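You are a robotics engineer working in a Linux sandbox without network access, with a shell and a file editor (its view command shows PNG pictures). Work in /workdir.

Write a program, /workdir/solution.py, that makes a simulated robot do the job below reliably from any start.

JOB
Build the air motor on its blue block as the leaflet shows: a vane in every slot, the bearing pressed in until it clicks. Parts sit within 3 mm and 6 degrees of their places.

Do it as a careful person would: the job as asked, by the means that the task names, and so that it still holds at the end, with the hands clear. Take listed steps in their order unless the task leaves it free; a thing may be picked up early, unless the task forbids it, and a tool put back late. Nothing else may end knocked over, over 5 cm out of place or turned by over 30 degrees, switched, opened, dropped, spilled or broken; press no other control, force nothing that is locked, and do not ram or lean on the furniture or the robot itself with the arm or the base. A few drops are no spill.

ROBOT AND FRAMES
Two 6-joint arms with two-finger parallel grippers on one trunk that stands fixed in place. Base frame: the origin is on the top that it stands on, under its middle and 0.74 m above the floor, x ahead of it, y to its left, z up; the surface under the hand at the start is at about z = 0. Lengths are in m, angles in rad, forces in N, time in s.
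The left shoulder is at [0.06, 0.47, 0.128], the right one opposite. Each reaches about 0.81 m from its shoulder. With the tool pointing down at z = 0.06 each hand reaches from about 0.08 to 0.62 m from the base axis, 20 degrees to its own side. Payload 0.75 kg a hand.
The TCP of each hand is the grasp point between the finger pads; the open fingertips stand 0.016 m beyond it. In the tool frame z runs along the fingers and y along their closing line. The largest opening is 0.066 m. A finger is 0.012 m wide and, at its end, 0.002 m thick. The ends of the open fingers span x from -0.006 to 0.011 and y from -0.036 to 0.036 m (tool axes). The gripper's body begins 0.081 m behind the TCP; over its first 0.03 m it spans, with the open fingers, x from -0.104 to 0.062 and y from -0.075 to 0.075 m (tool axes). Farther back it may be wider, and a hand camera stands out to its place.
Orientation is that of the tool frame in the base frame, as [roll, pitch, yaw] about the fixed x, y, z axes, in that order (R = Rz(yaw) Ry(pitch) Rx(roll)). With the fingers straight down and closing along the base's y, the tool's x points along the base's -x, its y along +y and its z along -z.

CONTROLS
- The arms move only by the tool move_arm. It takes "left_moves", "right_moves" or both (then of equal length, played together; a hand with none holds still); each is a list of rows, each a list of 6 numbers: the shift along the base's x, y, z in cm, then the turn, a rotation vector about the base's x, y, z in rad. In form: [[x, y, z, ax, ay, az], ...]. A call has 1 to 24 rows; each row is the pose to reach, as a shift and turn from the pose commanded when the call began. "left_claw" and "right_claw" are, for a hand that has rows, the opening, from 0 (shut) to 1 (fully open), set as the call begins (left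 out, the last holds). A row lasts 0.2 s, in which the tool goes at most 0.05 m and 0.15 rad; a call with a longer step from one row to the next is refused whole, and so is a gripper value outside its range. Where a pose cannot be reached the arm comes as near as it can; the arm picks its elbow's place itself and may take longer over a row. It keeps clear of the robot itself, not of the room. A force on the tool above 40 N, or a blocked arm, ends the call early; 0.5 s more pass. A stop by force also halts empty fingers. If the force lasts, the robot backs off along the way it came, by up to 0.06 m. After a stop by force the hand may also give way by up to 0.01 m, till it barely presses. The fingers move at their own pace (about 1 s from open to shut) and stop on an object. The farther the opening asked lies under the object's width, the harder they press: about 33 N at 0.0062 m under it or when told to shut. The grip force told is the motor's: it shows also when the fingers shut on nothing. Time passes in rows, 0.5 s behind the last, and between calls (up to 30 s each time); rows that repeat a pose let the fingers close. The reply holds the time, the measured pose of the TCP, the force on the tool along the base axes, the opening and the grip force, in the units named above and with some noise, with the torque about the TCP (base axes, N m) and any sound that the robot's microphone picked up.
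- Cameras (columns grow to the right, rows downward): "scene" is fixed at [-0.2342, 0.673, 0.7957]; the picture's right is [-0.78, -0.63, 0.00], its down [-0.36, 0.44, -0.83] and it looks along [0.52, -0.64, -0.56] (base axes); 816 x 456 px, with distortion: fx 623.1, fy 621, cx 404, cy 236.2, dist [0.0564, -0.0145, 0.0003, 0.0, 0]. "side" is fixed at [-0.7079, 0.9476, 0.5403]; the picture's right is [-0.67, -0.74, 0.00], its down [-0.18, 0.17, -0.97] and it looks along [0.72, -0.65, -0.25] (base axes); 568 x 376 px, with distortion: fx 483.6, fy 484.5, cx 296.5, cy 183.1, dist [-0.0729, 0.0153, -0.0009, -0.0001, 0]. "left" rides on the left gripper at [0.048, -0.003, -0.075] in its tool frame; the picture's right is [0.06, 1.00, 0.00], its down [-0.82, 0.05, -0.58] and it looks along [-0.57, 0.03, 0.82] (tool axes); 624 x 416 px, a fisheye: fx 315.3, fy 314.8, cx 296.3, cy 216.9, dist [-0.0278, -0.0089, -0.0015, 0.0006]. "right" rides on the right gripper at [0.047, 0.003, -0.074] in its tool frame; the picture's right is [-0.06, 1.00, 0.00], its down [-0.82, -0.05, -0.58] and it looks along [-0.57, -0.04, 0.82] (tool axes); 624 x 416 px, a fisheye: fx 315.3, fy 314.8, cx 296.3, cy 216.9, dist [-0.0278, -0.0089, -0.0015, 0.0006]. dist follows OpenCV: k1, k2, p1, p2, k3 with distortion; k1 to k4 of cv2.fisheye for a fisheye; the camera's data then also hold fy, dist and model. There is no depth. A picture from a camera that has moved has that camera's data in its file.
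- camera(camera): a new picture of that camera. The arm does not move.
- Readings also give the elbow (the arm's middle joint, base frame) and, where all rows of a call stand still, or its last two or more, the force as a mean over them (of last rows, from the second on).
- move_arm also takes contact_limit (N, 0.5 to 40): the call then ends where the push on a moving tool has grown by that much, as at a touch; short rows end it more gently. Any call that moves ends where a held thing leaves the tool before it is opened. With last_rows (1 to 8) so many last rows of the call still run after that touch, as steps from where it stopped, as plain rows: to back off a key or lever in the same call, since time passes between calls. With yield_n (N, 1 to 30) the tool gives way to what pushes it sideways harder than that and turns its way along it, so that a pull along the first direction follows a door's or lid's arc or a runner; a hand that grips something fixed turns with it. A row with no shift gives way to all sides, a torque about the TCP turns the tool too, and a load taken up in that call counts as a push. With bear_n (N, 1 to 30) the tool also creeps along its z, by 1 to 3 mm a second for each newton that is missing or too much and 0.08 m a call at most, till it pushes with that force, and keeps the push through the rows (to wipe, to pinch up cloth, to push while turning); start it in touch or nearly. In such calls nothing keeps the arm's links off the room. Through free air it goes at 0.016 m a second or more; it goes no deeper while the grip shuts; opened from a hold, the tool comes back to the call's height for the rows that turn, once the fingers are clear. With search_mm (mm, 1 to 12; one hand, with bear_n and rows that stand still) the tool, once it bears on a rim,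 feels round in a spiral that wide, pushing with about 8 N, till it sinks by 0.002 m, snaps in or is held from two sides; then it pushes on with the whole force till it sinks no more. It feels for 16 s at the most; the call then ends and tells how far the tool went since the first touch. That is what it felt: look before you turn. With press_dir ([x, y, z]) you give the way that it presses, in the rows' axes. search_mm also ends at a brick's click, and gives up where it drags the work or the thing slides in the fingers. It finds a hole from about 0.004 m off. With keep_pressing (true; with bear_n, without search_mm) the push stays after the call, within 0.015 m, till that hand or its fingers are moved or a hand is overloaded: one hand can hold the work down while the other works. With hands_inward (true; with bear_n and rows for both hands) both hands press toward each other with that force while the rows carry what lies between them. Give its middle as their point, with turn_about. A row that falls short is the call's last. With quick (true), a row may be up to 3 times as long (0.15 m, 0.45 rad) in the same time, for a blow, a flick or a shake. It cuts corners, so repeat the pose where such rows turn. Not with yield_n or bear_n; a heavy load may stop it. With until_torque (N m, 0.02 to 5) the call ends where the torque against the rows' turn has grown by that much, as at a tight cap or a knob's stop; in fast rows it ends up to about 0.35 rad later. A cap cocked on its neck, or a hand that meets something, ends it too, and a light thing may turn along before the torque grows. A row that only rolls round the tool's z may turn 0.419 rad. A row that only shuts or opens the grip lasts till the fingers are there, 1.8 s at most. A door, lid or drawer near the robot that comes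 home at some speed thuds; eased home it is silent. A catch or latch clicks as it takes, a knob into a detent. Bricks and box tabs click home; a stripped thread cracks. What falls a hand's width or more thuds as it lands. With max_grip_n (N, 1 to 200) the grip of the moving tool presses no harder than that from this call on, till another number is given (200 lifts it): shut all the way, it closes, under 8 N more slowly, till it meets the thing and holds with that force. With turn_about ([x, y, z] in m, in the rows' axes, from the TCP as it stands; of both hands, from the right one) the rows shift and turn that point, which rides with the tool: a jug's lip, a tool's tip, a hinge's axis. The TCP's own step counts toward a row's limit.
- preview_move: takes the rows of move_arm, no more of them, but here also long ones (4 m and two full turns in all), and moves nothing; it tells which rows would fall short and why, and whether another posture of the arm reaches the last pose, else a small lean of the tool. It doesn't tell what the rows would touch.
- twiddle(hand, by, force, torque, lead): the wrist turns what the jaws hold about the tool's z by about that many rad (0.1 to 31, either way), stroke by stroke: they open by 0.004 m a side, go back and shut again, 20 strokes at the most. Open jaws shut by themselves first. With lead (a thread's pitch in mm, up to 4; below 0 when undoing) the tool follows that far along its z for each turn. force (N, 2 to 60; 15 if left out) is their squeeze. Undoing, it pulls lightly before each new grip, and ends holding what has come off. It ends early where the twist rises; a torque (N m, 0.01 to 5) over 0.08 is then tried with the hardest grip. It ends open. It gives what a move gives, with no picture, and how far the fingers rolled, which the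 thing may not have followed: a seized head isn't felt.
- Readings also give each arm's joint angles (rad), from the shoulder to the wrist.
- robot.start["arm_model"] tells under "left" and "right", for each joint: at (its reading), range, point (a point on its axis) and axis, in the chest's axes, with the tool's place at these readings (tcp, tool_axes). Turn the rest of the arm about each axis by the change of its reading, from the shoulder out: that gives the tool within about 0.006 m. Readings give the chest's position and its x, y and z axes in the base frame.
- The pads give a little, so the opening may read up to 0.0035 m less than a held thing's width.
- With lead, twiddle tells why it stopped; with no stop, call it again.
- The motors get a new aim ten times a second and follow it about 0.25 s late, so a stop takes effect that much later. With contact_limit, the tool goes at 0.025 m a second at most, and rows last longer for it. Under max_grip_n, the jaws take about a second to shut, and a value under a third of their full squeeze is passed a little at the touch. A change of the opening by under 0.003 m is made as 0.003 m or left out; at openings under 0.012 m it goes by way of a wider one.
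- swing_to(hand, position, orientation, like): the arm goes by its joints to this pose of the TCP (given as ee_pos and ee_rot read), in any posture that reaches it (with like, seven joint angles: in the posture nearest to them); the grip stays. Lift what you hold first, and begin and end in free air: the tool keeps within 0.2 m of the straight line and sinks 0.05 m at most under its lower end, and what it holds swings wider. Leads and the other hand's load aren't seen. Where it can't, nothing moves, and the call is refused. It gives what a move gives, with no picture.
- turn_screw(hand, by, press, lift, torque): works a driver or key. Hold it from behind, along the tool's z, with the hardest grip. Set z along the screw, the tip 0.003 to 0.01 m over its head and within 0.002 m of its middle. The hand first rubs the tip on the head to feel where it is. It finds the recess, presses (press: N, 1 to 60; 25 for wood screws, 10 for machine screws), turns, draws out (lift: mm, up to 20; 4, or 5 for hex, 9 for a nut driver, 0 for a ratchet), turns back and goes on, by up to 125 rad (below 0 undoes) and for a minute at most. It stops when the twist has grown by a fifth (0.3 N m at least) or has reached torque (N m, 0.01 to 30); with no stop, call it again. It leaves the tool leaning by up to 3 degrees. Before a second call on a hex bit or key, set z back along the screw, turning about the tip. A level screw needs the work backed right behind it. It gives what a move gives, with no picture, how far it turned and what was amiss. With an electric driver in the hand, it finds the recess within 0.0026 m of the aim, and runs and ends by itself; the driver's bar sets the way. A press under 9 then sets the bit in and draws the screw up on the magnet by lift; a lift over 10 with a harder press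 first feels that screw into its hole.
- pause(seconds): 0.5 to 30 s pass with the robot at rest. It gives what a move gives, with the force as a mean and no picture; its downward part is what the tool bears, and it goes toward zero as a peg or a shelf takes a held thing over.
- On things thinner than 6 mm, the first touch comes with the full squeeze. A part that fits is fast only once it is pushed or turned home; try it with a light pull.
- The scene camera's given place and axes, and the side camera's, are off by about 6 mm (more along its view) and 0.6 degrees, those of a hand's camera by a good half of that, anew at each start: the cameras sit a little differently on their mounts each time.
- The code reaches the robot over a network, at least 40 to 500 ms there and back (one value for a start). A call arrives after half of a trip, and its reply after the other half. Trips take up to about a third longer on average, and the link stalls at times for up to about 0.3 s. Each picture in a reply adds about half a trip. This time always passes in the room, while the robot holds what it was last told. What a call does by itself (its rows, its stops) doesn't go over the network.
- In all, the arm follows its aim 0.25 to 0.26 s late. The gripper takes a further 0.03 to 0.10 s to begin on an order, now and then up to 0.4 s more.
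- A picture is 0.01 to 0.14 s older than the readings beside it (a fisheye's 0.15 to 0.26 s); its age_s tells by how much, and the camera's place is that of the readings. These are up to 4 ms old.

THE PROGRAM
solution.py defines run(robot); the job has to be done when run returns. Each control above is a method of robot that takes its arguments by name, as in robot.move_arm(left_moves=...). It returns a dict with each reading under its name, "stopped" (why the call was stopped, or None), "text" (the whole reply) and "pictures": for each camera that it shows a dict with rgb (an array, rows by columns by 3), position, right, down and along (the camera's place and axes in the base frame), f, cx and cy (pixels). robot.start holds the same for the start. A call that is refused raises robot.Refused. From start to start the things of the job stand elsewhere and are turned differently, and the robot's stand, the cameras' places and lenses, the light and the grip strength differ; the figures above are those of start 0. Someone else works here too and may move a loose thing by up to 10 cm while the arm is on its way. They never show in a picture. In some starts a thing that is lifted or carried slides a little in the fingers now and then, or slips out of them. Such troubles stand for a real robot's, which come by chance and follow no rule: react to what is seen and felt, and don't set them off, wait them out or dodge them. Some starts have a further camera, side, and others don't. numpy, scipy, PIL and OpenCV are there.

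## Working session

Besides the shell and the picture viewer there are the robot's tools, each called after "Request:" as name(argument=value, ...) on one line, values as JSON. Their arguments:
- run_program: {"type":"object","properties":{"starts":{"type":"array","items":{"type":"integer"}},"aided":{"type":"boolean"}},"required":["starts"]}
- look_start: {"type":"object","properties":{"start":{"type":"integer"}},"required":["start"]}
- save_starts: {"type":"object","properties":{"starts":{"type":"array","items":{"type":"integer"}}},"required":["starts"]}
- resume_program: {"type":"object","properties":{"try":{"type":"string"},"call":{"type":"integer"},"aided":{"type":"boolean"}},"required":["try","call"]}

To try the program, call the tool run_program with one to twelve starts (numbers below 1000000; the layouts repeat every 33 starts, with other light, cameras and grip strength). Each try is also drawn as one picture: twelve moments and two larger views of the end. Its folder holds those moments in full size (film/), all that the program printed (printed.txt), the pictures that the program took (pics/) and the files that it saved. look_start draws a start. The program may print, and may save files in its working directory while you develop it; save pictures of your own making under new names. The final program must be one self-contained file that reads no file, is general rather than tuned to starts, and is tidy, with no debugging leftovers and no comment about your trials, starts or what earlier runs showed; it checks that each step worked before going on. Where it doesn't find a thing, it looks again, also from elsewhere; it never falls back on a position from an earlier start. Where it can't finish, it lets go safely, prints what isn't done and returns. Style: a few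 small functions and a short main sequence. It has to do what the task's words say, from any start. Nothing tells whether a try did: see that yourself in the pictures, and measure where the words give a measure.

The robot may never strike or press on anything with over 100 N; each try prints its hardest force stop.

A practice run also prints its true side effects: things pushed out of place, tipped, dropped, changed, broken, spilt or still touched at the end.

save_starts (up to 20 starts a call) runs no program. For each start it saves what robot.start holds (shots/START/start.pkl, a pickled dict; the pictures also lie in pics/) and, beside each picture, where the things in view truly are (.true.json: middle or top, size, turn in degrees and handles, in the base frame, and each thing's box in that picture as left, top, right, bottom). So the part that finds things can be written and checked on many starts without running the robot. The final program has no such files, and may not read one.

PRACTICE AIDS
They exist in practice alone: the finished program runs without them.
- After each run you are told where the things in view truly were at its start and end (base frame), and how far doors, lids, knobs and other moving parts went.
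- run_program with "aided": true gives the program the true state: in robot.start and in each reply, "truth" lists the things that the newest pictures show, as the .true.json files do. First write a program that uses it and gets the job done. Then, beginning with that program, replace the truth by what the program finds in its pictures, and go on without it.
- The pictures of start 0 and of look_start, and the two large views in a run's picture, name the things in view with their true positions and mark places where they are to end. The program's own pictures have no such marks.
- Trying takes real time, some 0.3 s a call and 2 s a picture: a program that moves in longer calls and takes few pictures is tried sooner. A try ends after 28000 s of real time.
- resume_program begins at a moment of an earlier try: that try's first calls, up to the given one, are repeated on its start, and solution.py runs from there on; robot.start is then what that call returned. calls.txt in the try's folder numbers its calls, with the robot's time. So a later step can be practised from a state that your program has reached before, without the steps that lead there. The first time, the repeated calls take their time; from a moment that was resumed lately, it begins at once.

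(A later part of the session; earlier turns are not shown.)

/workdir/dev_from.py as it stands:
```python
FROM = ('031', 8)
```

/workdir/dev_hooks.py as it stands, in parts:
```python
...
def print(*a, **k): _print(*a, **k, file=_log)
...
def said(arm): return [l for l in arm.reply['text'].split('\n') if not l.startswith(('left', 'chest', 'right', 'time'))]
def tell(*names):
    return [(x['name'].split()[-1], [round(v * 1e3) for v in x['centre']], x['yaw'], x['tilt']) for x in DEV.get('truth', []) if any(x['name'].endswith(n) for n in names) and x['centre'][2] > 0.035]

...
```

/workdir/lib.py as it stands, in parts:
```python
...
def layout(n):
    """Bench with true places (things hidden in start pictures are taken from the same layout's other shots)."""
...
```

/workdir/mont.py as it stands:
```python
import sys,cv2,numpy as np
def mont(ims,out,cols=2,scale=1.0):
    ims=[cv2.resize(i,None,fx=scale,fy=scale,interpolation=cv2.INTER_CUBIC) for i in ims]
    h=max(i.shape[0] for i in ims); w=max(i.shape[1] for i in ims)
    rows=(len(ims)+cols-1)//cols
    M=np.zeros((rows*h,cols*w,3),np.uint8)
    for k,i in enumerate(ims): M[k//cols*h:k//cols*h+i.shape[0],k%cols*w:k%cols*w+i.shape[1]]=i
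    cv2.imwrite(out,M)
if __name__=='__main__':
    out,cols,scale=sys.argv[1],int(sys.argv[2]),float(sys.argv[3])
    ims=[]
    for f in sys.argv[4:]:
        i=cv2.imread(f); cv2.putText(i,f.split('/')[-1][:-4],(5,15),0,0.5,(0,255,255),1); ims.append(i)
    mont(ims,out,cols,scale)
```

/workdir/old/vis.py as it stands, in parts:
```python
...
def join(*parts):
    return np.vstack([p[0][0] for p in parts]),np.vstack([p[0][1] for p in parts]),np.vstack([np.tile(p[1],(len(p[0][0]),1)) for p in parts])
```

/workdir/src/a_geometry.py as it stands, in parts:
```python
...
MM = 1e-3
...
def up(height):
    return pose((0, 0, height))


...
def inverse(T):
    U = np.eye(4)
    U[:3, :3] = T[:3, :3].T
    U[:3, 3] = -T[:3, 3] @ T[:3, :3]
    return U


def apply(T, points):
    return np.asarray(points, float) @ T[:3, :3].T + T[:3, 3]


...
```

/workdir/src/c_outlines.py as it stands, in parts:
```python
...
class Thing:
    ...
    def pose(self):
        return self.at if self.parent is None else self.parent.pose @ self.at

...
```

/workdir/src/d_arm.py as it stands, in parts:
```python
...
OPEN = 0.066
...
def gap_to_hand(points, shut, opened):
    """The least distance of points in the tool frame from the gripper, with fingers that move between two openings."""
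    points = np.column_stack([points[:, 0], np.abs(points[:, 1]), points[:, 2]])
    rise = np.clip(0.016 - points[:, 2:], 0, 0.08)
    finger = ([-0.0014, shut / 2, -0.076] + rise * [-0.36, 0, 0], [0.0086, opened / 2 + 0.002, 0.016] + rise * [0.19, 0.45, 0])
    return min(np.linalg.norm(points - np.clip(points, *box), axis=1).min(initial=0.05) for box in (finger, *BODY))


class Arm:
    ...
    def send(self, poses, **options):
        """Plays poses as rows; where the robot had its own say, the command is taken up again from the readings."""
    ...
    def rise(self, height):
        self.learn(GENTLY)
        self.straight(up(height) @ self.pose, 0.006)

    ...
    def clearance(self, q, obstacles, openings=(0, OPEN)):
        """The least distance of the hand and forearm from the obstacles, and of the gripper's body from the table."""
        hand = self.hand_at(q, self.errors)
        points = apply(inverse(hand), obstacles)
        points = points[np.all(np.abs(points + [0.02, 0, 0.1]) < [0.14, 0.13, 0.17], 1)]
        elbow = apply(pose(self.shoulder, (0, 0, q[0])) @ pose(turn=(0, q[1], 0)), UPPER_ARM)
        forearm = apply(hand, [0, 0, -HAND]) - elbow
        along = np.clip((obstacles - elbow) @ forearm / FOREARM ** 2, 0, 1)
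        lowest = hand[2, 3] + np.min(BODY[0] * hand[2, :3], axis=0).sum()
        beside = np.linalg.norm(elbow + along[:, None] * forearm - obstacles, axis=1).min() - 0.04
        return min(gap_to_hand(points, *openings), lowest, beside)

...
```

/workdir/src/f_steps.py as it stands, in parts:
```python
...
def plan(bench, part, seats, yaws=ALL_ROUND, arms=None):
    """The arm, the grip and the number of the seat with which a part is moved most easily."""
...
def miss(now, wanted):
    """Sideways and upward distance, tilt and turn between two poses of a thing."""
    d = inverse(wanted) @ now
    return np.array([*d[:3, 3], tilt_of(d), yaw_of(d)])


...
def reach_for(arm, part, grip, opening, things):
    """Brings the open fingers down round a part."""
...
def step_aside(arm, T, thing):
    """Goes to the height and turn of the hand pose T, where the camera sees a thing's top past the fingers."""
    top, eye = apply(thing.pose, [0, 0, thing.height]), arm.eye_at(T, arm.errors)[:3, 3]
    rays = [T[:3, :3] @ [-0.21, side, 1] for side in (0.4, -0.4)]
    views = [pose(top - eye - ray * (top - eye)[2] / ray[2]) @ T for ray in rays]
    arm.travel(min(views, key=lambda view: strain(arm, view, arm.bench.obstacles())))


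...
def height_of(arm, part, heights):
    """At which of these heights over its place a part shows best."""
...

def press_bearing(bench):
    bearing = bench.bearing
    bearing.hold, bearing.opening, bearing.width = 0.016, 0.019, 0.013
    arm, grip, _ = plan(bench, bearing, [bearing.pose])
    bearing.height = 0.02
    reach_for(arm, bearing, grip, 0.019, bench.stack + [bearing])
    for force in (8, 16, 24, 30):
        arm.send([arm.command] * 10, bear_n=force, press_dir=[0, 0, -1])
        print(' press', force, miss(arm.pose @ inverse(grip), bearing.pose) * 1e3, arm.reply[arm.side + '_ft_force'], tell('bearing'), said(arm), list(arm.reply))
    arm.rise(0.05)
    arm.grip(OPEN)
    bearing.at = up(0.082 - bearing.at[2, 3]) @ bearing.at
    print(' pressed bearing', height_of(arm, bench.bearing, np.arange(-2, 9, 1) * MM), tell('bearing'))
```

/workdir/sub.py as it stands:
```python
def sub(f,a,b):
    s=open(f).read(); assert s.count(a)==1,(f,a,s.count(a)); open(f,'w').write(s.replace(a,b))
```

```bash
cd /workdir; for f in dev_hooks.py dev_run1.py dev_run2.py dev_run3.py dev_run4.py from.sh build.sh lg.sh sub.py lib.py t11.py; do echo "=== $f"; cat $f; done
```

```text
=== dev_hooks.py
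# ---- dev hooks
import pickle, os, base64, zlib
np.set_printoptions(precision=2, suppress=True, linewidth=200)
_adjust = adjust
DEV = dict(n=0, calls=0)
def adjust(picture, things, frames, cov, reaches):
    x, P, counts = _adjust(picture, things, frames, cov, reaches)
    if DEV.get('quiet'): return x, P, counts
    im = cv2.resize(picture.rgb[..., ::-1].astype(np.uint8), None, fx=2, fy=2, interpolation=cv2.INTER_CUBIC)
    o = np.vstack(list(map(placed, frames(x), visible_outlines(things, frames(x)))))
    found, normal, seen, ok = picture.edges(o, 2.5)
    uv = picture.pixels(o[:, :3]); good = ok & (np.abs(np.sum((uv - found) * normal, 1)) < .9)
    for u, s, g in zip(uv, seen, good):
        if s: cv2.circle(im, tuple(int(v) for v in np.round((u + .5) * 2 - .5)), 1, (0, 255, 0) if g else (0, 0, 255), -1)
    DEV['n'] += 1
    cv2.putText(im, '%d c%d' % (DEV['n'], DEV['calls']), (330, 20), 0, .6, (0, 255, 255), 1)
    cv2.imwrite('ov%03d.jpg' % DEV['n'], im, [cv2.IMWRITE_JPEG_QUALITY, 92])
    print('[%d c%d]' % (DEV['n'], DEV['calls']), end='')
    return x, P, counts
class Counting:
    def __init__(s, robot): s.r = robot; s.start = robot.start; s.Refused = robot.Refused
    def __getattr__(s, name):
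        f = getattr(s.r, name)
        def call(*a, **k):
            DEV['calls'] += 1
            out = f(*a, **k)
            if out.get('stopped'): print('STOPPED', out['stopped'])
            if 'truth' in out: DEV['truth'] = out['truth']
            for l in out.get('text', '').split('\n'):
                if any(w in l.lower() for w in ('click', 'thud', 'sound', 'crack', 'heard')): print('SOUND', l[:200])
            return out
        return call
    def __reduce__(s): return (int, ())
def truth(robot, name):
    return [t for t in robot.start['truth'] if t['name'] == name]
def true_flat(t, z=0): return flat(t['centre'][0], t['centre'][1], np.radians(t['yaw']), z)
class _P(pickle.Pickler):
    def persistent_id(s, o):
        if isinstance(o, Counting): return 'robot'
        if callable(o) and globals().get(getattr(o, '__name__', '')) is o: return 'g:' + o.__name__
class _U(pickle.Unpickler):
    def persistent_load(s, k): return s.robot if k == 'robot' else globals()[k[2:]]
def checkpoint(tag, state):
    _P(open('state_%s.pkl' % tag, 'wb')).dump((state, DEV['calls'])); print('CHECKPOINT', tag, 'call', DEV['calls'])
def restore(robot, run, tag):
    import glob
    u = _U(open(sorted(glob.glob('/workdir/runs/%s*/state_%s.pkl' % (run, tag)))[-1], 'rb')); u.robot = robot
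    state, DEV['calls'] = u.load(); return state
_log = open('log.txt', 'w', buffering=1)
_print = print
def print(*a, **k): _print(*a, **k, file=_log)
def aided_bench(robot):
    b = Bench(robot)
    for t, name in ((b.block, 'motor bench block'), (b.cylinder, 'motor cylinder'), (b.rotor, 'motor rotor'), (b.plate, 'front end plate'), (b.bearing, 'ball bearing'), (b.holder, 'vane holder'), (b.leaflet, 'air motor leaflet'), (b.stand, 'dowel pin')):
        t.put(None, true_flat(truth(robot, name)[0]), LYING * [5, 5, 1, 1, 1, 2])
    b.stand.at = b.stand.at @ pose((-.038, 0, 0))
    return b
def said(arm): return [l for l in arm.reply['text'].split('\n') if not l.startswith(('left', 'chest', 'right', 'time'))]
def tell(*names):
    return [(x['name'].split()[-1], [round(v * 1e3) for v in x['centre']], x['yaw'], x['tilt']) for x in DEV.get('truth', []) if any(x['name'].endswith(n) for n in names) and x['centre'][2] > 0.035]

_track, _follow_slide = track, follow_slide
def follow_slide(arm, picture, things, margin):
    DEV['quiet'] = True
    _follow_slide(arm, picture, things, margin)
    DEV['quiet'] = False
    keep = [(t.seen, t.fitting) for t in things]; covs = [t.cov for t in things]
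    for t in things: t.cov = np.eye(6) * 1e-12
    arm.fit(picture, things, (2.5,))
    for t, c, k in zip(things, covs, keep): t.cov = c; t.seen, t.fitting = k
def track(arm, things, *a):
    _P(open('tr_%03d.pkl' % (DEV['calls'] + 1), 'wb')).dump((dict(arm=arm, things=things, args=a), DEV['calls']))
    return _track(arm, things, *a)

def vanes():
    T = DEV.get('truth', []); c = [x['centre'] for x in T if x['name'] == 'motor rotor']
    return sorted([(round(x['centre'][2] * 1e3), round(1e3 * float(np.hypot(x['centre'][0] - c[0][0], x['centre'][1] - c[0][1])), 1), x['tilt']) for x in T if x['name'] == 'rotor vane' and x['centre'][2] > .035]) if c else []
=== dev_run1.py
def run(robot):
    robot = Counting(robot)
    b = aided_bench(robot)
    places = [calibrate(arm, b.block) for arm in b.arms]
    agree(b.arms, places); print([a.errors[0] for a in b.arms], [p[:2, 3] * 1e3 for p in places])
    for t in b.loose:
        locate(min(b.arms, key=lambda a: np.linalg.norm(a.shoulder - t.pose[:3, 3])), t)
    for k, step in enumerate([set_pin, set_cylinder, set_rotor] + [set_vane] * 6 + [set_plate, set_bearing, press_bearing]):
        checkpoint('s%d' % k, dict(bench=b))
        step(b)
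    for arm in b.arms: arm.park()
=== dev_run2.py
def run(robot):
    robot = Counting(robot)
    b = Bench(robot)
    for arm in b.arms: arm.park()
    scene = Picture(robot.camera(camera='scene')['pictures']['scene'])
    for t in (b.leaflet, b.block):
        score, at = search(scene, t, TABLE)[0]; t.put(None, at, LYING * [15, 15, 1, 1, 1, 3]); print(t.name, score, at[:2, 3], yaw_of(at))
    pics = []
    for arm in sorted(b.arms, key=lambda a: np.linalg.norm(a.shoulder - b.block.pose[:3, 3])):
        calibrate(arm, b.block); print(b.block.pose[:2, 3] * 1e3, np.degrees(yaw_of(b.block.pose)))
        pics += survey(arm)
    for p in pics + [scene]: p.rgb = p.rgb.astype(np.uint8); p.mask = p.mask.astype(np.uint8)
    checkpoint('survey', dict(bench=b, pics=pics, scene=scene))
=== dev_run3.py
STEPS = [set_pin, set_cylinder, set_rotor] + [set_vane] * 6 + [set_plate, set_bearing, press_bearing]
def refresh(b):
    class R: start = pickle.load(open('/workdir/shots/0/start.pkl', 'rb'))
    fresh = Bench(R)
    for t, f in zip([*b.loose, b.pin, *b.vanes], [*fresh.loose, fresh.pin, *fresh.vanes]):
        for k, v in vars(f).items():
            if k not in ('parent', 'at', 'cov'): setattr(t, k, v)
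    return b
def run(robot):
    robot = Counting(robot)
    run, first = FROM
    b = refresh(restore(robot, run, 's%d' % first)['bench'])
    for k, step in enumerate(STEPS):
        if k >= first:
            checkpoint('s%d' % k, dict(bench=b))
            step(b)
    for arm in b.arms: arm.park()
=== dev_run4.py
def run(robot):
    import time
    robot = Counting(robot)
    b = restore(robot, '032', 's9')['bench']
    arm = b.arms[0]; part = b.plate
    def rows(poses): return [[*(100 * (T[:3, 3] - arm.command[:3, 3])), *turn_of(T @ inverse(arm.command))] for T in poses]
    for lean in (0, 0.3, -0.3):
      for yaw in ALL_ROUND[::3]:
        T = part.pose @ up(part.hold) @ pointing_down(yaw, lean) @ inverse(TIPS)
        q = arm.readings_for(T)
        if not np.all((q > LOWEST) & (q < HIGHEST)): continue
        t = time.time()
        r = robot.preview_move(right_moves=np.array(rows([tool_at(arm.shoulder, arm.readings_for(up(h) @ T)) for h in (0.2, 0.05, 0)])).tolist())
        print(lean, q, round(arm.clearance(q, b.obstacles(part)), 3), round(time.time() - t, 2), [k for k in r if k != 'text'], r['text'][:420])
=== from.sh
#!/bin/bash
# from.sh RUN STEP: build a resume from checkpoint sSTEP of RUN
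cd /workdir; echo "FROM = ('$1', $2)" > dev_from.py; ./build.sh dev_hooks.py dev_from.py dev_run3.py; ls -d runs/$1*; grep -h "CHECKPOINT s$2 " runs/$1*/log.txt | sed 's/.*CHECK/CHECK/'
=== build.sh
#!/bin/bash
# build.sh [dev files...]: concatenates src/ (+ dev files) into solution.py
cd /workdir; cat src/*.py "$@" > solution.py; python -c "import ast;ast.parse(open('solution.py').read())"
=== lg.sh
#!/bin/bash
# lg.sh RUN [grep -v pattern]: short log
f=$(ls -d /workdir/runs/$1* | tail -1)/log.txt
sed -E 's/(\[[0-9]+ c[0-9]+\])+(\[[0-9]+ c[0-9]+\])/\2/; s/ +/ /g; s/\[ /[/g; s/, /,/g' $f | grep -Ev "${2:-^ down|^ width}" | cut -c1-${3:-190}
=== sub.py
def sub(f,a,b):
    s=open(f).read(); assert s.count(a)==1,(f,a,s.count(a)); open(f,'w').write(s.replace(a,b))
=== lib.py
import glob,pickle,json
exec(''.join(open(f).read() for f in sorted(glob.glob('/workdir/src/*.py'))))
from mont import mont
from lay import things as true_things
np.set_printoptions(precision=2,suppress=True,linewidth=180)
def start(s): return pickle.load(open(f'/workdir/shots/{s}/start.pkl','rb'))
def draw(pic,uvs,scale=2,crop=None):
    im=cv2.resize(pic.rgb[...,::-1].astype(np.uint8),None,fx=scale,fy=scale,interpolation=cv2.INTER_CUBIC)
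    for k,uv in enumerate(uvs):
        for u in uv:
            if np.all(np.abs(u)<5000): cv2.circle(im,tuple(int(x) for x in np.round((u+.5)*scale-.5)),1,[(0,255,0),(0,0,255),(0,255,255),(255,0,255)][k%4],-1)
    if crop is not None: im=im[int(crop[1]*scale):int(crop[3]*scale),int(crop[0]*scale):int(crop[2]*scale)]
    return im
def tflat(t,z=0): return flat(t['centre'][0],t['centre'][1],np.radians(t['yaw']),z)
class _U(pickle.Unpickler):
    def persistent_load(s,k): return None if k=='robot' else globals()[k[2:]]
def load(run,tag):
    st=_U(open(sorted(glob.glob(f'/workdir/runs/{run}*/state_{tag}.pkl'))[-1],'rb')).load()[0]
    for p in st.get('pics',[])+([st['scene']] if 'scene' in st else []): p.rgb=p.rgb.astype(np.float32); p.mask=p.mask.astype(np.float32)
    return st
class Fake:
    def __init__(s,n): s.start=start(n)
def layout(n):
    """Bench with true places (things hidden in start pictures are taken from the same layout's other shots)."""
    b=Bench(Fake(n)); th=true_things(n)
    extra=json.load(open('/workdir/extra.json')) if glob.glob('/workdir/extra.json') else {}
    for t,name in ((b.block,'motor bench block'),(b.cylinder,'motor cylinder'),(b.rotor,'motor rotor'),(b.plate,'front end plate'),(b.bearing,'ball bearing'),(b.holder,'vane holder'),(b.leaflet,'air motor leaflet'),(b.stand,'dowel pin')):
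        if name in th: t.put(None,tflat(th[name][0]),LYING); t.truth=th[name][0]
    if b.stand.at is not None:
        b.stand.at=b.stand.at@pose((-.038,0,0)); b.pin.put(b.stand,pose((.038,0,.005)),LYING)
    if b.holder.at is not None:
        for k,v in enumerate(b.vanes): v.put(b.holder,flat(0.036*(k-2.5),0,np.pi/2,0.006),LYING)
    for t, v in ((b.pin, (4, 68, 30, 24)), (b.cylinder, (58, 45, 30, 66)), (b.rotor, (12, 83, 70, 34)), (b.plate, (57.5, 12, 6.5, 66)), (b.bearing, (28, 8, 6, 46)), *[(v, (3, 44, 36, 20)) for v in b.vanes]):
        t.width, t.height, t.hold, t.opening = np.array(v) * MM
    return b
def shot(run, call):
    """camera data of a call of a run"""
    import os
    run=sorted(glob.glob('/workdir/runs/'+run+'*'))[-1]
    calls=[int(l.split()[0]) for l in open(run+'/calls.txt') if l.split()[-1]=='camera']
    files=[f for f in sorted(glob.glob(run+'/pics/*.png')) if not os.path.basename(f).startswith('000')]
    f=files[calls[-len(files):].index(call)]
    d=json.load(open(f[:-4]+'.json')); d['rgb']=cv2.imread(f)[...,::-1]; return d
class Replay:
    def __init__(s,d): s.d=d
    def camera(s,camera): return dict(pictures={camera:s.d})
=== t11.py
from lib import *
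import lib,time,sys
lib.print=lambda *a,**k:None
def short(b,part,seats,**k):
    if part.at is None: return '%s ?'%part.name[:3],0
    try: arm,g,i=plan(b,part,seats,**k)
    except Trouble: return '%s XXX'%part.name[:3].upper(),None
    q=[arm.readings_for(T@g) for T in (part.pose,seats[i])]
    return '%s %s%.2f(%.2f)'%(part.name[:3],arm.side[0],np.pi-tilt_of(g),min(min((x-LOWEST).min(),(HIGHEST-x).min()) for x in q)),i
for n in map(int,sys.argv[1:]):
    t0=time.time(); b=layout(n); B=b.block.pose; out=[]
    for part,homes in ((b.pin,[pose((0,.0247,.0197))@spin(a) for a in ALL_ROUND[::3]]),(b.cylinder,[up(.031)]),(b.rotor,[flat(0,0,k*TURN/6,.02) for k in range(6)])):
        s,i=short(b,part,[B@h for h in homes]); out.append(s); part.put(b.block,homes[i or 0],LYING)
    slots=[flat(0,0,k*TURN/6,.043)@pose((.0143,0,0)) for k in range(6)]; vs=[]
    for v in b.vanes:
        s,i=short(b,v,[b.rotor.pose@s@spin(a) for s in slots for a in (0,np.pi)],yaws=(0,np.pi)); vs.append(s[4:9])
        if i is None: break
        v.put(b.rotor,up(-.031)@slots.pop(i//2),LYING)
    out.append('van '+' '.join(vs))
    for part,homes in ((b.plate,[up(.076)]),(b.bearing,[flat(0,0,a,.088) for a in ALL_ROUND[::3]])):
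        s,i=short(b,part,[B@h for h in homes]); out.append(s); part.put(b.block,homes[i or 0],LYING)
    print(n,' | '.join(out),'%.0fs'%(time.time()-t0),flush=True)
```

View /workdir/start0/pics/000_scene.png

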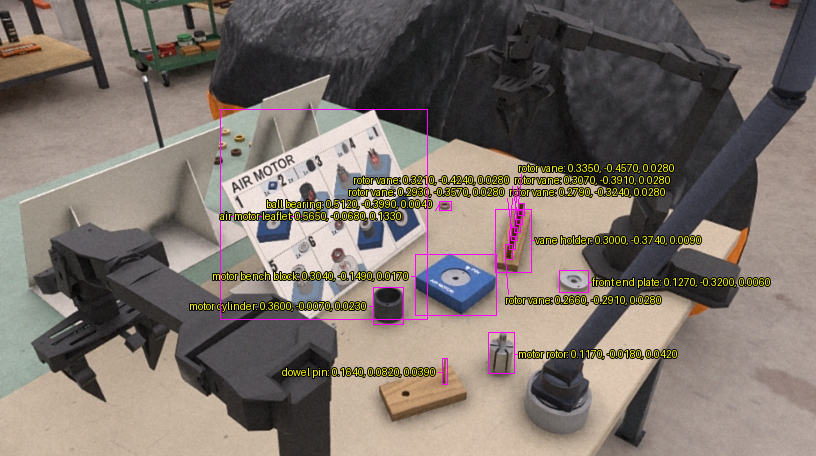

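```bash
cd /workdir; cut -c1-330 runs/033*/log.txt | head -40; cat t13.py | head -30; cat lay.py; python - <<'E'
from lib import *
for n in range(33):
    b=layout(n)
    out=[]
    for t in b.loose:
        if t.at is None: out.append(t.name[:5]+' ?'); continue
        d=min(np.linalg.norm(t.pose[:2,3]-a.shoulder[:2]) for a in b.arms)
        out.append('%s %4d %4d%s'%(t.name[:5],t.pose[0,3]*1e3,t.pose[1,3]*1e3,'*' if d<.2 else ' '))
    print(n,' '.join(out))
E
```

```text
0 [ 1.13 -0.34  2.7   0.03  0.78  0.37] 0.05 0.12 ['stopped', 'every row is in reach', 'pictures'] every row is in reach
0 [ 1.14 -0.34  2.7   0.03  0.78 -0.4 ] 0.05 0.11 ['stopped', 'every row is in reach', 'pictures'] every row is in reach
0 [ 1.15 -0.35  2.71  0.03  0.78 -1.18] 0.05 0.12 ['stopped', 'right hand would fall short', 'pictures'] right hand would fall short: row 3 (row 3: the arm would meet the robot's body; short by 0.024 m and 0.0 rad; no clear posture reaches the last pose from here; it does with the tool turned by [-0.192, -0.175, 0.0] rad about t
0 [ 1.15 -0.36  2.72  0.03  0.79 -1.96] 0.05 0.14 ['stopped', 'right hand would fall short', 'pictures'] right hand would fall short: row 3 (row 3: the arm would meet the robot's body; short by 0.037 m and 0.0 rad; no clear posture reaches the last pose from here; it does with the tool turned by [-0.192, -0.175, 0.0] rad about t
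0 [ 1.14 -0.37  2.72  0.03  0.79 -2.76] 0.05 0.1 ['stopped', 'every row is in reach', 'pictures'] every row is in reach
0 [ 1.12 -0.37  2.72  0.03  0.79  2.72] 0.05 0.14 ['stopped', 'right hand would fall short', 'pictures'] right hand would fall short: row 1, 2, 3 (row 1: joint 6 at its end (1 is at the shoulder); short by 0.05 m and 0.628 rad; another posture of the arm reaches the last pose)
0 [ 1.11 -0.36  2.72  0.03  0.79  1.92] 0.05 0.14 ['stopped', 'right hand would fall short', 'pictures'] right hand would fall short: row 3 (row 3: the arm would meet the robot's body; short by 0.034 m and 0.0 rad; no clear posture reaches the last pose from here; it does with the tool turned by [-0.175, 0.192, 0.0] rad about th
0 [ 1.11 -0.35  2.71  0.03  0.78  1.14] 0.05 0.14 ['stopped', 'right hand would fall short', 'pictures'] right hand would fall short: row 3 (row 3: the arm would meet the robot's body; short by 0.03 m and 0.0 rad; no clear posture reaches the last pose from here; it does with the tool turned by [-0.262, 0.017, 0.0] rad about the
0.3 [ 1.31 -0.57  2.89 -0.23  0.57  0.75] 0.05 0.12 ['stopped', 'right hand would fall short', 'pictures'] right hand would fall short: row 3 (row 3: the arm would meet the robot's body; short by 0.035 m and 0.0 rad; no clear posture reaches the last pose from here; it does with the tool turned by [-0.262, 0.017, -0.052] rad abo
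0.3 [ 0.9  -0.54  2.87  0.37  0.61 -0.9 ] 0.05 0.12 ['stopped', 'right hand would fall short', 'pictures'] right hand would fall short: row 3 (row 3: the arm would meet the robot's body; short by 0.015 m and 0.0 rad; no clear posture reaches the last pose from here; it does with the tool turned by [-0.262, 0.017, 0.017] rad abou
0.3 [ 0.76 -0.35  2.75  0.45  0.8  -1.87] 0.05 0.12 ['stopped', 'right hand would fall short', 'pictures'] right hand would fall short: row 3 (row 3: the arm would meet the robot's body; short by 0.038 m and 0.0 rad; no clear posture reaches the last pose from here; it does with the tool turned by [-0.384, -0.349, 0.017] rad abo
0.3 [ 0.86 -0.2   2.62  0.3   0.95 -2.44] 0.05 0.17 ['stopped', 'right hand would fall short', 'pictures'] right hand would fall short: row 3 (row 3: the arm would meet the robot's body; short by 0.014 m and 0.0 rad; no clear posture reaches the last pose from here; it does with the tool turned by [-0.192, -0.175, 0.052] rad abo
0.3 [ 1.05 -0.13  2.54  0.11  1.02 -2.91] 0.05 0.11 ['stopped', 'every row is in reach', 'pictures'] every row is in reach
0.3 [ 1.25 -0.13  2.55 -0.09  1.02  2.93] 0.05 0.15 ['stopped', 'right hand would fall short', 'pictures'] right hand would fall short: row 1, 2, 3 (row 1: joint 6 at its end (1 is at the shoulder); short by 0.042 m and 0.524 rad; another posture of the arm reaches the last pose)
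0.3 [ 1.43 -0.22  2.64 -0.27  0.93  2.45] 0.05 0.12 ['stopped', 'every row is in reach', 'pictures'] every row is in reach
0.3 [ 1.5  -0.38  2.78 -0.4   0.77  1.84] 0.05 0.13 ['stopped', 'right hand would fall short', 'pictures'] right hand would fall short: row 3 (row 3: the arm would meet the robot's body; short by 0.043 m and 0.0 rad; no clear posture reaches the last pose from here; it does with the tool turned by [-0.244, 0.017, -0.07] rad abou
-0.3 [ 1.04 -0.1   2.52  0.11  1.02  0.23] 0.039 0.11 ['stopped', 'every row is in reach', 'pictures'] every row is in reach
-0.3 [ 1.26 -0.11  2.53 -0.08  1.01 -0.21] 0.045 0.11 ['stopped', 'every row is in reach', 'pictures'] every row is in reach
-0.3 [ 1.46 -0.2   2.63 -0.27  0.92 -0.66] 0.05 0.11 ['stopped', 'every row is in reach', 'pictures'] every row is in reach
-0.3 [ 1.55 -0.38  2.78 -0.4   0.77 -1.25] 0.05 0.13 ['stopped', 'right hand would fall short', 'pictures'] right hand would fall short: row 3 (row 3: the arm would meet the robot's body; short by 0.049 m and 0.0 rad; no clear posture reaches the last pose from here; it does with the tool turned by [-0.244, 0.017, -0.07] rad abo
-0.3 [ 1.34 -0.59  2.91 -0.24  0.58 -2.35] 0.05 0.15 ['stopped', 'right hand would fall short', 'pictures'] right hand would fall short: row 3 (row 3: the arm would meet the robot's body; short by 0.044 m and 0.0 rad; no clear posture reaches the last pose from here; it does with the tool turned by [-0.506, 0.035, -0.087] rad ab
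-0.3 [ 0.86 -0.56  2.89  0.38  0.61  2.19] 0.05 0.14 ['stopped', 'right hand would fall short', 'pictures'] right hand would fall short: row 1, 2, 3 (row 1: joint 6 at its end (1 is at the shoulder); short by 0.059 m and 0.733 rad; no clear posture reaches the last pose from here; it does with the tool turned by [-0.175, 0.192, 
-0.3 [ 0.72 -0.34  2.76  0.45  0.8   1.23] 0.039 0.17 ['stopped', 'right hand would fall short', 'pictures'] right hand would fall short: row 3 (row 3: the arm would meet the robot's body; short by 0.046 m and 0.0 rad; no clear posture reaches the last pose from here; it does with the tool turned by [-0.332, 0.367, 0.157] rad ab
-0.3 [ 0.84 -0.18  2.61  0.3   0.94  0.68] 0.039 0.13 ['stopped', 'right hand would fall short', 'pictures'] right hand would fall short: row 3 (row 3: the arm would meet the robot's body; short by 0.014 m and 0.0 rad; another posture of the arm reaches the last pose)
exec(open('lib.py').read())
import re
b=load('032','s9')['bench']; arm=b.arms[0]
for l in open('runs/033_start0/log.txt'):
    q=np.array([float(v) for v in re.search(r'\[([^\]]*)\]',l).group(1).split()])
    if 'joint 6' in l: continue
    m=re.search(r'short by ([0-9.]+)',l); H=tool_at(arm.shoulder,q)
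    g=[]
    for x,y in ((0,.075),(0,.1),(.03,.1)):
      p=apply(H,[[x,y,-.09],[x,-y,-.09]])-[*arm.shoulder[:2],0]; p=p[np.argmin(np.hypot(p[:,0],p[:,1]))]
      g+=[np.hypot(*p[:2]),p[2]]
    print(q, m.group(1) if m else 'ok   ', np.round(np.array(g)*1e3), np.round(p*1e3))
import json,pickle,glob
def things(s):
    th={}
    seen=set()
    for c in ['scene','right','left','side']:
        try: T=json.load(open(f'shots/{s}/pics/000_{c}.true.json'))['things']
        except Exception as e: continue
        for t in T:
            k=(t['name'],tuple(t['centre']))
            if k in seen: continue
            seen.add(k); th.setdefault(t['name'],[]).append(t)
    return th
if __name__=='__main__':
  for s in range(20,40):
    th=things(s)
    st=pickle.load(open(f'shots/{s}/start.pkl','rb'))
    def f(n):
        if n not in th: return '---'
        t=th[n][0]; return '%s(%d,%d,%d%s)'%(n.split()[-1][:4],t['centre'][0]*100,t['centre'][1]*100,t['yaw'],(' T%d'%t['tilt'] if t['tilt'] else ''))
    print(s,len(st['pictures']),*[f(n) for n in ['motor bench block','motor cylinder','dowel pin','motor rotor','vane holder','front end plate','ball bearing','air motor leaflet']],len(th.get('rotor vane',[])))
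0 block  304 -149  vane   300 -374  pin s  183  114  cylin  360   -7  front  127 -320* rotor  117  -18  beari  512 -399 
1 block  155   15  vane   296 -370  pin s  288   89  cylin  305 -106  front  400 -215  rotor  203  165  beari  167 -269 
2 block  391 -175  vane   228 -161  pin s  284  207  cylin  167  115  front  329 -348  rotor  203    5  beari  393   38 
3 block  208    1  vane    98 -238  pin s  218  292  cylin   88  166  front  248 -207  rotor  326  108  beari  282  -99 
4 block  160 -153  vane  ? pin s   49  248  cylin  160  152  front -115   -4  rotor   85   98  beari  210   10 
5 block  303    3  vane   247 -353  pin s  281  186  cylin  110 -109  front  205 -139  rotor  156  -25  beari  302 -190 
6 block  136 -108  vane   320 -364  pin s  223  190  cylin  232   40  front  403 -121  rotor  307  167  beari  429 -379 
7 block  382 -178  vane   156 -277  pin s  261  210  cylin  178   49  front  401 -385  rotor  193  -74  beari  318 -466 
8 block  298  -91  vane   277 -313  pin s  300  174  cylin  116   -2  front  183 -314* rotor  354   44  beari  368 -267 
9 block  354 -123  vane   377 -354  pin s  320  225  cylin  115   97  front  106  -69  rotor  135  231  beari  275 -523 
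10 block  295  -85  vane   163 -250  pin s  285   91  cylin  170  295  front  306 -431  rotor  381   40  beari  298 -243 
11 block  355 -111  vane   193 -350* pin s  301  221  cylin  323 -240  front  323 -350  rotor  348   34  beari  249 -154 
12 block  198 -223  vane   249 -442* pin s  352   21  cylin  223 -102  front  402 -209  rotor  365  161  beari  376 -406 
13 block  378  -84  vane   368 -299  pin s  403   81  cylin  258 -146  front  282 -465  rotor  175 -257  beari  306 -220 
14 block  208  -92  vane   175 -290  pin s  300  140  cylin  176   33  front  327 -250  rotor  392   83  beari  254 -254 
15 block  416   14  vane   259 -269  pin s  295  220  cylin  117  295* front  104 -166  rotor  238  -41  beari  365 -201 
16 block  247   91  vane   132 -187  pin s  267  263  cylin  448   89  front  297 -117  rotor  364   58  beari  128  -36 
17 block  259   39  vane   175 -199  pin s  231  250  cylin  282 -153  front  107    8  rotor   76   96  beari  207 -352*
18 block  313  -59  vane   274 -344  pin s  373  196  cylin  172  171  front  367 -252  rotor  211   49  beari  108 -151 
19 block  420  122  vane   168 -126  pin s  153  261  cylin  327 -195  front  128   62  rotor  281  130  beari  460 -265 
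20 block  363 -245  vane   134 -227  pin s  237  224  cylin  348  101  front  363  -14  rotor  136   -9  beari  251 -326 
21 block  323  -90  vane   163 -303* pin s  295  224  cylin  194   -1  front  234 -526* rotor   94   78  beari  317 -276 
22 block  174  -91  vane   232 -286  pin s  324   17  cylin   96 -272  front  386 -423  rotor  405  150  beari  286 -563 
23 block  287   52  vane   273 -195  pin s  205  243  cylin  419   89  front  429 -320  rotor  295  170  beari  425  -40 
24 block  324  -96  vane   178 -183  pin s  175  235  cylin  236   72  front  351 -402  rotor  137   14  beari   50 -115 
25 block  293   20  vane   111 -211  pin s  275  242  cylin  287 -219  front  194 -421* rotor  142  160  beari  360 -407 
26 block  140   22  vane   164 -305* pin s  385  208  cylin  307  -25  front  411   89  rotor  150  152  beari  341 -233 
27 block  337   61  vane   178 -303  pin s  249  257  cylin  195   19  front  256 -112  rotor  106  168  beari  119  -20 
28 block  182  -15  vane   216 -221  pin s  290  271  cylin   46  155  front  341   18  rotor  345  151  beari  349 -318 
29 block  177   34  vane   128 -165  pin s  115  287* cylin  394   58  front  297 -153  rotor  108  177  beari  310 -345 
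30 block  180   68  vane   168 -238  pin s  200  283  cylin  321   -6  front  341 -267  rotor  382  100  beari  394   26 
31 block  221 -144  vane   232 -421* pin s  279   87  cylin  357 -359  front  411 -133  rotor  368   77  beari  339 -277 
32 block  373 -225  vane   134 -267  pin s  389  199  cylin  411 -100  front  322   51  rotor  192   19  beari  278 -123 
```

```bash
cd /workdir; python - <<'E'
from sub import sub
sub('src/d_arm.py','''        return min(gap_to_hand(points, *openings), lowest, beside)''','''        rails = apply(hand, [(0, 0.075, -0.09), (0, -0.075, -0.09)]) - self.shoulder
        own_base = np.maximum(np.hypot(rails[:, 0], rails[:, 1]) - 0.13, rails[:, 2] - 0.025).min()
        return min(gap_to_hand(points, *openings), lowest, beside, own_base)''')
sub('src/d_arm.py','''"""The least distance of the hand and forearm from the obstacles, and of the gripper's body from the table."""''','''"""The least distance of the hand and forearm from the obstacles, the table and the arm's own base."""''')
E
./from.sh 032 9
```

```text
runs/032_start0
CHECKPOINT s9 call 381
```

Request:
resume_program(try="032_start0", call=381, aided=true)

```text
start 0: the program crashed; ended at 902 s after 72 calls; force stops 0; side effects: none; picture: runs/034_start0/film.png
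truly, at the start (base frame, m): motor bench block middle [0.304, -0.149, 0.017], turned 176.0 degrees; motor cylinder middle [0.36, -0.007, 0.023], turned 37.0 degrees; dowel pin middle [0.164, 0.082, 0.039], turned -120.0 degrees; motor rotor middle [0.117, -0.018, 0.042], turned -88.0 degrees; rotor vane middle [0.266, -0.291, 0.028], turned 23.0 degrees; rotor vane middle [0.279, -0.324, 0.028], turned 23.0 degrees; rotor vane middle [0.293, -0.357, 0.028], turned 23.0 degrees; rotor vane middle [0.307, -0.391, 0.028], turned 23.0 degrees; rotor vane middle [0.321, -0.424, 0.028], turned 23.0 degrees; rotor vane middle [0.335, -0.457, 0.028], turned 23.0 degrees; front end plate middle [0.127, -0.32, 0.006], turned 47.0 degrees; ball bearing middle [0.512, -0.399, 0.004], turned 157.0 degrees; vane holder middle [0.3, -0.374, 0.009], turned -67.0 degrees; fuse stand middle [0.275, 0.74, 0.007], turned 0.0 degrees; air motor leaflet middle [0.565, -0.068, 0.133], turned -88.0 degrees
truly, at the end (base frame, m): motor bench block middle [0.304, -0.149, 0.017], turned 176.0 degrees; motor cylinder middle [0.304, -0.149, 0.053], turned 177.0 degrees; dowel pin middle [0.302, -0.174, 0.054], turned -124.0 degrees; motor rotor middle [0.304, -0.149, 0.061], turned -123.0 degrees; front end plate middle [0.304, -0.15, 0.081], turned 176.0 degrees; ball bearing middle [0.304, -0.149, 0.089], turned -148.0 degrees; vane holder middle [0.304, -0.373, 0.009], turned -68.0 degrees; air motor leaflet middle [0.565, -0.068, 0.133], turned -88.0 degrees; rotor holder middle [0.183, 0.115, 0.01], turned -120.0 degrees; fuse stand middle [0.275, 0.74, 0.007], turned 0.0 degrees
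Traceback (most recent call last):
  File "solution.py", line 1171, in run
    step(b)
    ~~~~^^^
  File "solution.py", line 1068, in press_bearing
    arm, grip, _ = plan(bench, bearing, [bearing.pose])
                   ~~~~^^^^^^^^^^^^^^^^^^^^^^^^^^^^^^^^
  File "solution.py", line 817, in plan
    raise Trouble(f'the {part.name} is out of reach')
<run_path>.Trouble: the bearing is out of reach
```

```bash
cd /workdir; ./lg.sh 034 | head -70
```

```text
CHECKPOINT s9 call 381
plan front plate right 2.13 lean 0.15 [1.03 -0.23 2.62 0.12 0.89 0.48] [0.99 0.2 1.79 -0.13 1.13 -1.7 ]
[1 c386] settle front plate [-0.99 1.28 12.67 16.62 -6.78] [(92,85)] [0.53 0.4 0.1 1.01 1.01 5.13]
[2 c388] settle front plate [-0.43 -0.55 -0.58 3.7 2.81] [(92,79)] [0.45 0.33 0.1 1.03 1.03 4.67]
[3 c391] round [-0.76 -0.22 -0.72 4.76 0.47] [(92,70)]
[4 c394] held 81 67 [-0.1 -0.1 0.1] [2. -4. -1.] [0.12 0.05 0.21 5.5 8.05 5.92] []
[5 c398] peek front plate 81 66 [-0.06 -0.01 -0.1 2.14 -0.23] [0.12 0.04 0.21 4.81 7.91 5.64] [] (17,16,array([-0.27,25.27,88.36]))
[6 c400] settle front plate [-1.38 1.17 9.76 2.11 -8.46] [(53,51),(0,0),(25,12),(0,0),(81,68)] [0. 0. 0. 0. 0. 0.]
[7 c402] settle front plate [1.18 -0.57 -0.51 5.08 2.73] [(53,52),(0,0),(32,25),(0,0),(81,67)] [0. 0. 0. 0. 0. 0.]
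[8 c404] settle front plate [0.28 -0.01 -0.89 10.07 -0.76] [(54,52),(0,0),(32,27),(0,0),(81,65)] [0. 0. 0. 0. 0. 0.]
[9 c406] lower front plate 22.0 [0.34 -0.83 -0.52 1.63 2.18] 0.0 [(55,53),(0,0),(33,26),(0,0),(81,66)] []
[10 c408] lower front plate 14.0 [0.8 -0.32 0.29 1.95 5.36] -0.5 [(58,58),(0,0),(34,26),(14,12),(81,66)] []
[11 c410] lower front plate 8.0 [0.53 -0.29 -0.32 0.62 2.93] 0.3 [(64,62),(0,0),(34,24),(16,16),(81,65)] []
[12 c412] lower front plate 2.0 [0.4 -0.15 -0.13 0.8 1.16] 0.4 [(69,67),(0,0),(34,22),(20,16),(81,67)] []
[13 c414] lower front plate -3.0 [0.22 -0.04 1.26 0.65 2.86] 3.8 [(70,68),(7,4),(35,22),(22,17),(81,64)] []
[15 c418] placed front plate [-0.07 0.36 -1.84 0.06 -10.68] [0.15 0.12 0.57 1.02 1.02 6.84] [(97,89),(9,9),(32,27),(22,15),(92,85)] []
[16 c420] placed front plate [-0.49 0.16 -1.36 0.05 -10.75] [0.1 0.14 0.36 1.03 1.03 4.86] [(71,71),(7,7),(37,23),(22,21),(92,92)] []
CHECKPOINT s10 call 420
plan bearing right 1.6 lean 0.15 [0.17 0.42 1.72 -0.05 0.87 0.54] [0.92 0.13 1.83 -0. 1.04 0.28]
[17 c424] settle bearing [-1.75 -3.16 10.32 14.4 1.01] [(78,78)] [0.73 0.7 0.1 1.02 1.02 60.13]
[18 c426] settle bearing [-0.29 0.23 0.45 5.66 -0.57] [(78,77)] [0.6 0.58 0.1 1.03 1.03 60.27]
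[19 c429] round [-0.6 0.34 -0.35 1.72 -0.58] [(78,78)]
[20 c432] held 77 73 [-0.5 -0.1 -0.4] [0. -4. 0.] [0.22 0.05 0.39 6.24 10.03 12.37] [('bearing',[512,-398,43],157.0,1)]
[21 c435] peek bearing 77 73 [-0.11 0.03 0.11 4.22 0.2 ] [0.24 0.05 0.43 5.96 9.53 13.21] [('bearing',[356,-183,130],-147.0,0)] 
[22 c437] settle bearing [1.42 -0.28 10.9 4.79 -3.15] [(74,70),(7,7),(37,31),(13,11),(67,63),(77,72)] [0. 0. 0. 0. 0. 0.]
[23 c439] settle bearing [-0.94 0.21 -0.57 2.33 -2.63] [(72,68),(7,7),(37,32),(0,0),(61,56),(77,76)] [0. 0. 0. 0. 0. 0.]
[24 c441] settle bearing [0.04 0.78 -0.73 1.58 2.55] [(73,71),(7,7),(37,31),(0,0),(61,55),(77,73)] [0. 0. 0. 0. 0. 0.]
[25 c443] settle bearing [0.26 -0.27 -0.01 2.32 1.22] [(74,71),(7,7),(37,33),(0,0),(63,60),(77,72)] [0. 0. 0. 0. 0. 0.]
[26 c445] lower bearing 16.0 [0.09 0.04 -0.74 2.88 1.72] 1.2 [(72,69),(7,7),(37,32),(0,0),(60,45),(77,73)] [('bearing',[304,-149,101],-147.0,1)]
[27 c447] lower bearing 10.0 [0.03 -0.02 -0.2 0.65 2.7 ] 1.4 [(72,66),(7,7),(37,29),(14,9),(62,39),(72,69)] [('bearing',[304,-149,95],-147.0,0)]
[28 c449] lower bearing 6.0 [0.01 0.02 0.67 0.54 2.97] 1.2 [(70,65),(7,7),(37,32),(16,13),(60,39),(64,59)] [('bearing',[304,-149,92],-147.0,0)]
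[40 c453] heights [56,56,62,60,53,-53,-50,-44,-50,-48,-60]
 placed bearing 0.004 [('bearing',[304,-149,89],-148.0,3)]
CHECKPOINT s11 call 453
```

```bash
cd /workdir; python - <<'E'
s=open('src/f_steps.py').read()
i=s.index('def press_bearing')
s=s[:i]+'''def press_bearing(bench):
    rotor, bearing = bench.rotor, bench.bearing
    rotor.hold, rotor.opening = 0.081, 0.019
    arm, grip, _ = plan(bench, rotor, [rotor.pose])
    reach_for(arm, rotor, grip, rotor.opening, bench.stack)
    for force in (6, 12, 18, 24, 30):
        arm.send([arm.command] * 10, bear_n=force, press_dir=[0, 0, -1])
        print(' press', force, miss(arm.pose @ inverse(grip), rotor.pose) * 1e3, arm.reply[arm.side + '_ft_force'], tell('bearing'), said(arm), list(arm.reply))
    arm.rise(0.05)
    arm.grip(OPEN)
    bearing.at = up(0.081 - bearing.at[2, 3]) @ bearing.at
    print(' pressed bearing', height_of(arm, bench.bearing, np.arange(-2, 9, 1) * MM), tell('bearing'))
    step_aside(arm, arm.pose, rotor)
    bearing.at = up(0.081 - bearing.at[2, 3]) @ bearing.at
    print(' pressed bearing', height_of(arm, bench.bearing, np.arange(-2, 9, 1) * MM), tell('bearing'))
'''
open('src/f_steps.py','w').write(s)
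E
./from.sh 034 11
```

```text
runs/034_start0
CHECKPOINT s11 call 453
```

Request:
resume_program(try="034_start0", call=453, aided=true)

```text
start 0: the program ran to its end; ended at 946 s after 20 calls; force stops 0; side effects: none; picture: runs/035_start0/film.png
truly, at the start (base frame, m): motor bench block middle [0.304, -0.149, 0.017], turned 176.0 degrees; motor cylinder middle [0.36, -0.007, 0.023], turned 37.0 degrees; dowel pin middle [0.164, 0.082, 0.039], turned -120.0 degrees; motor rotor middle [0.117, -0.018, 0.042], turned -88.0 degrees; rotor vane middle [0.266, -0.291, 0.028], turned 23.0 degrees; rotor vane middle [0.279, -0.324, 0.028], turned 23.0 degrees; rotor vane middle [0.293, -0.357, 0.028], turned 23.0 degrees; rotor vane middle [0.307, -0.391, 0.028], turned 23.0 degrees; rotor vane middle [0.321, -0.424, 0.028], turned 23.0 degrees; rotor vane middle [0.335, -0.457, 0.028], turned 23.0 degrees; front end plate middle [0.127, -0.32, 0.006], turned 47.0 degrees; ball bearing middle [0.512, -0.399, 0.004], turned 157.0 degrees; vane holder middle [0.3, -0.374, 0.009], turned -67.0 degrees; fuse stand middle [0.275, 0.74, 0.007], turned 0.0 degrees; air motor leaflet middle [0.565, -0.068, 0.133], turned -88.0 degrees
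truly, at the end (base frame, m): motor bench block middle [0.304, -0.149, 0.017], turned 176.0 degrees; motor cylinder middle [0.304, -0.149, 0.053], turned 176.0 degrees; motor rotor middle [0.304, -0.149, 0.061], turned -123.0 degrees; front end plate middle [0.304, -0.148, 0.081], turned 175.0 degrees; ball bearing middle [0.304, -0.148, 0.085], turned -148.0 degrees; vane holder middle [0.304, -0.373, 0.009], turned -68.0 degrees; fuse stand middle [0.275, 0.74, 0.007], turned 0.0 degrees
```

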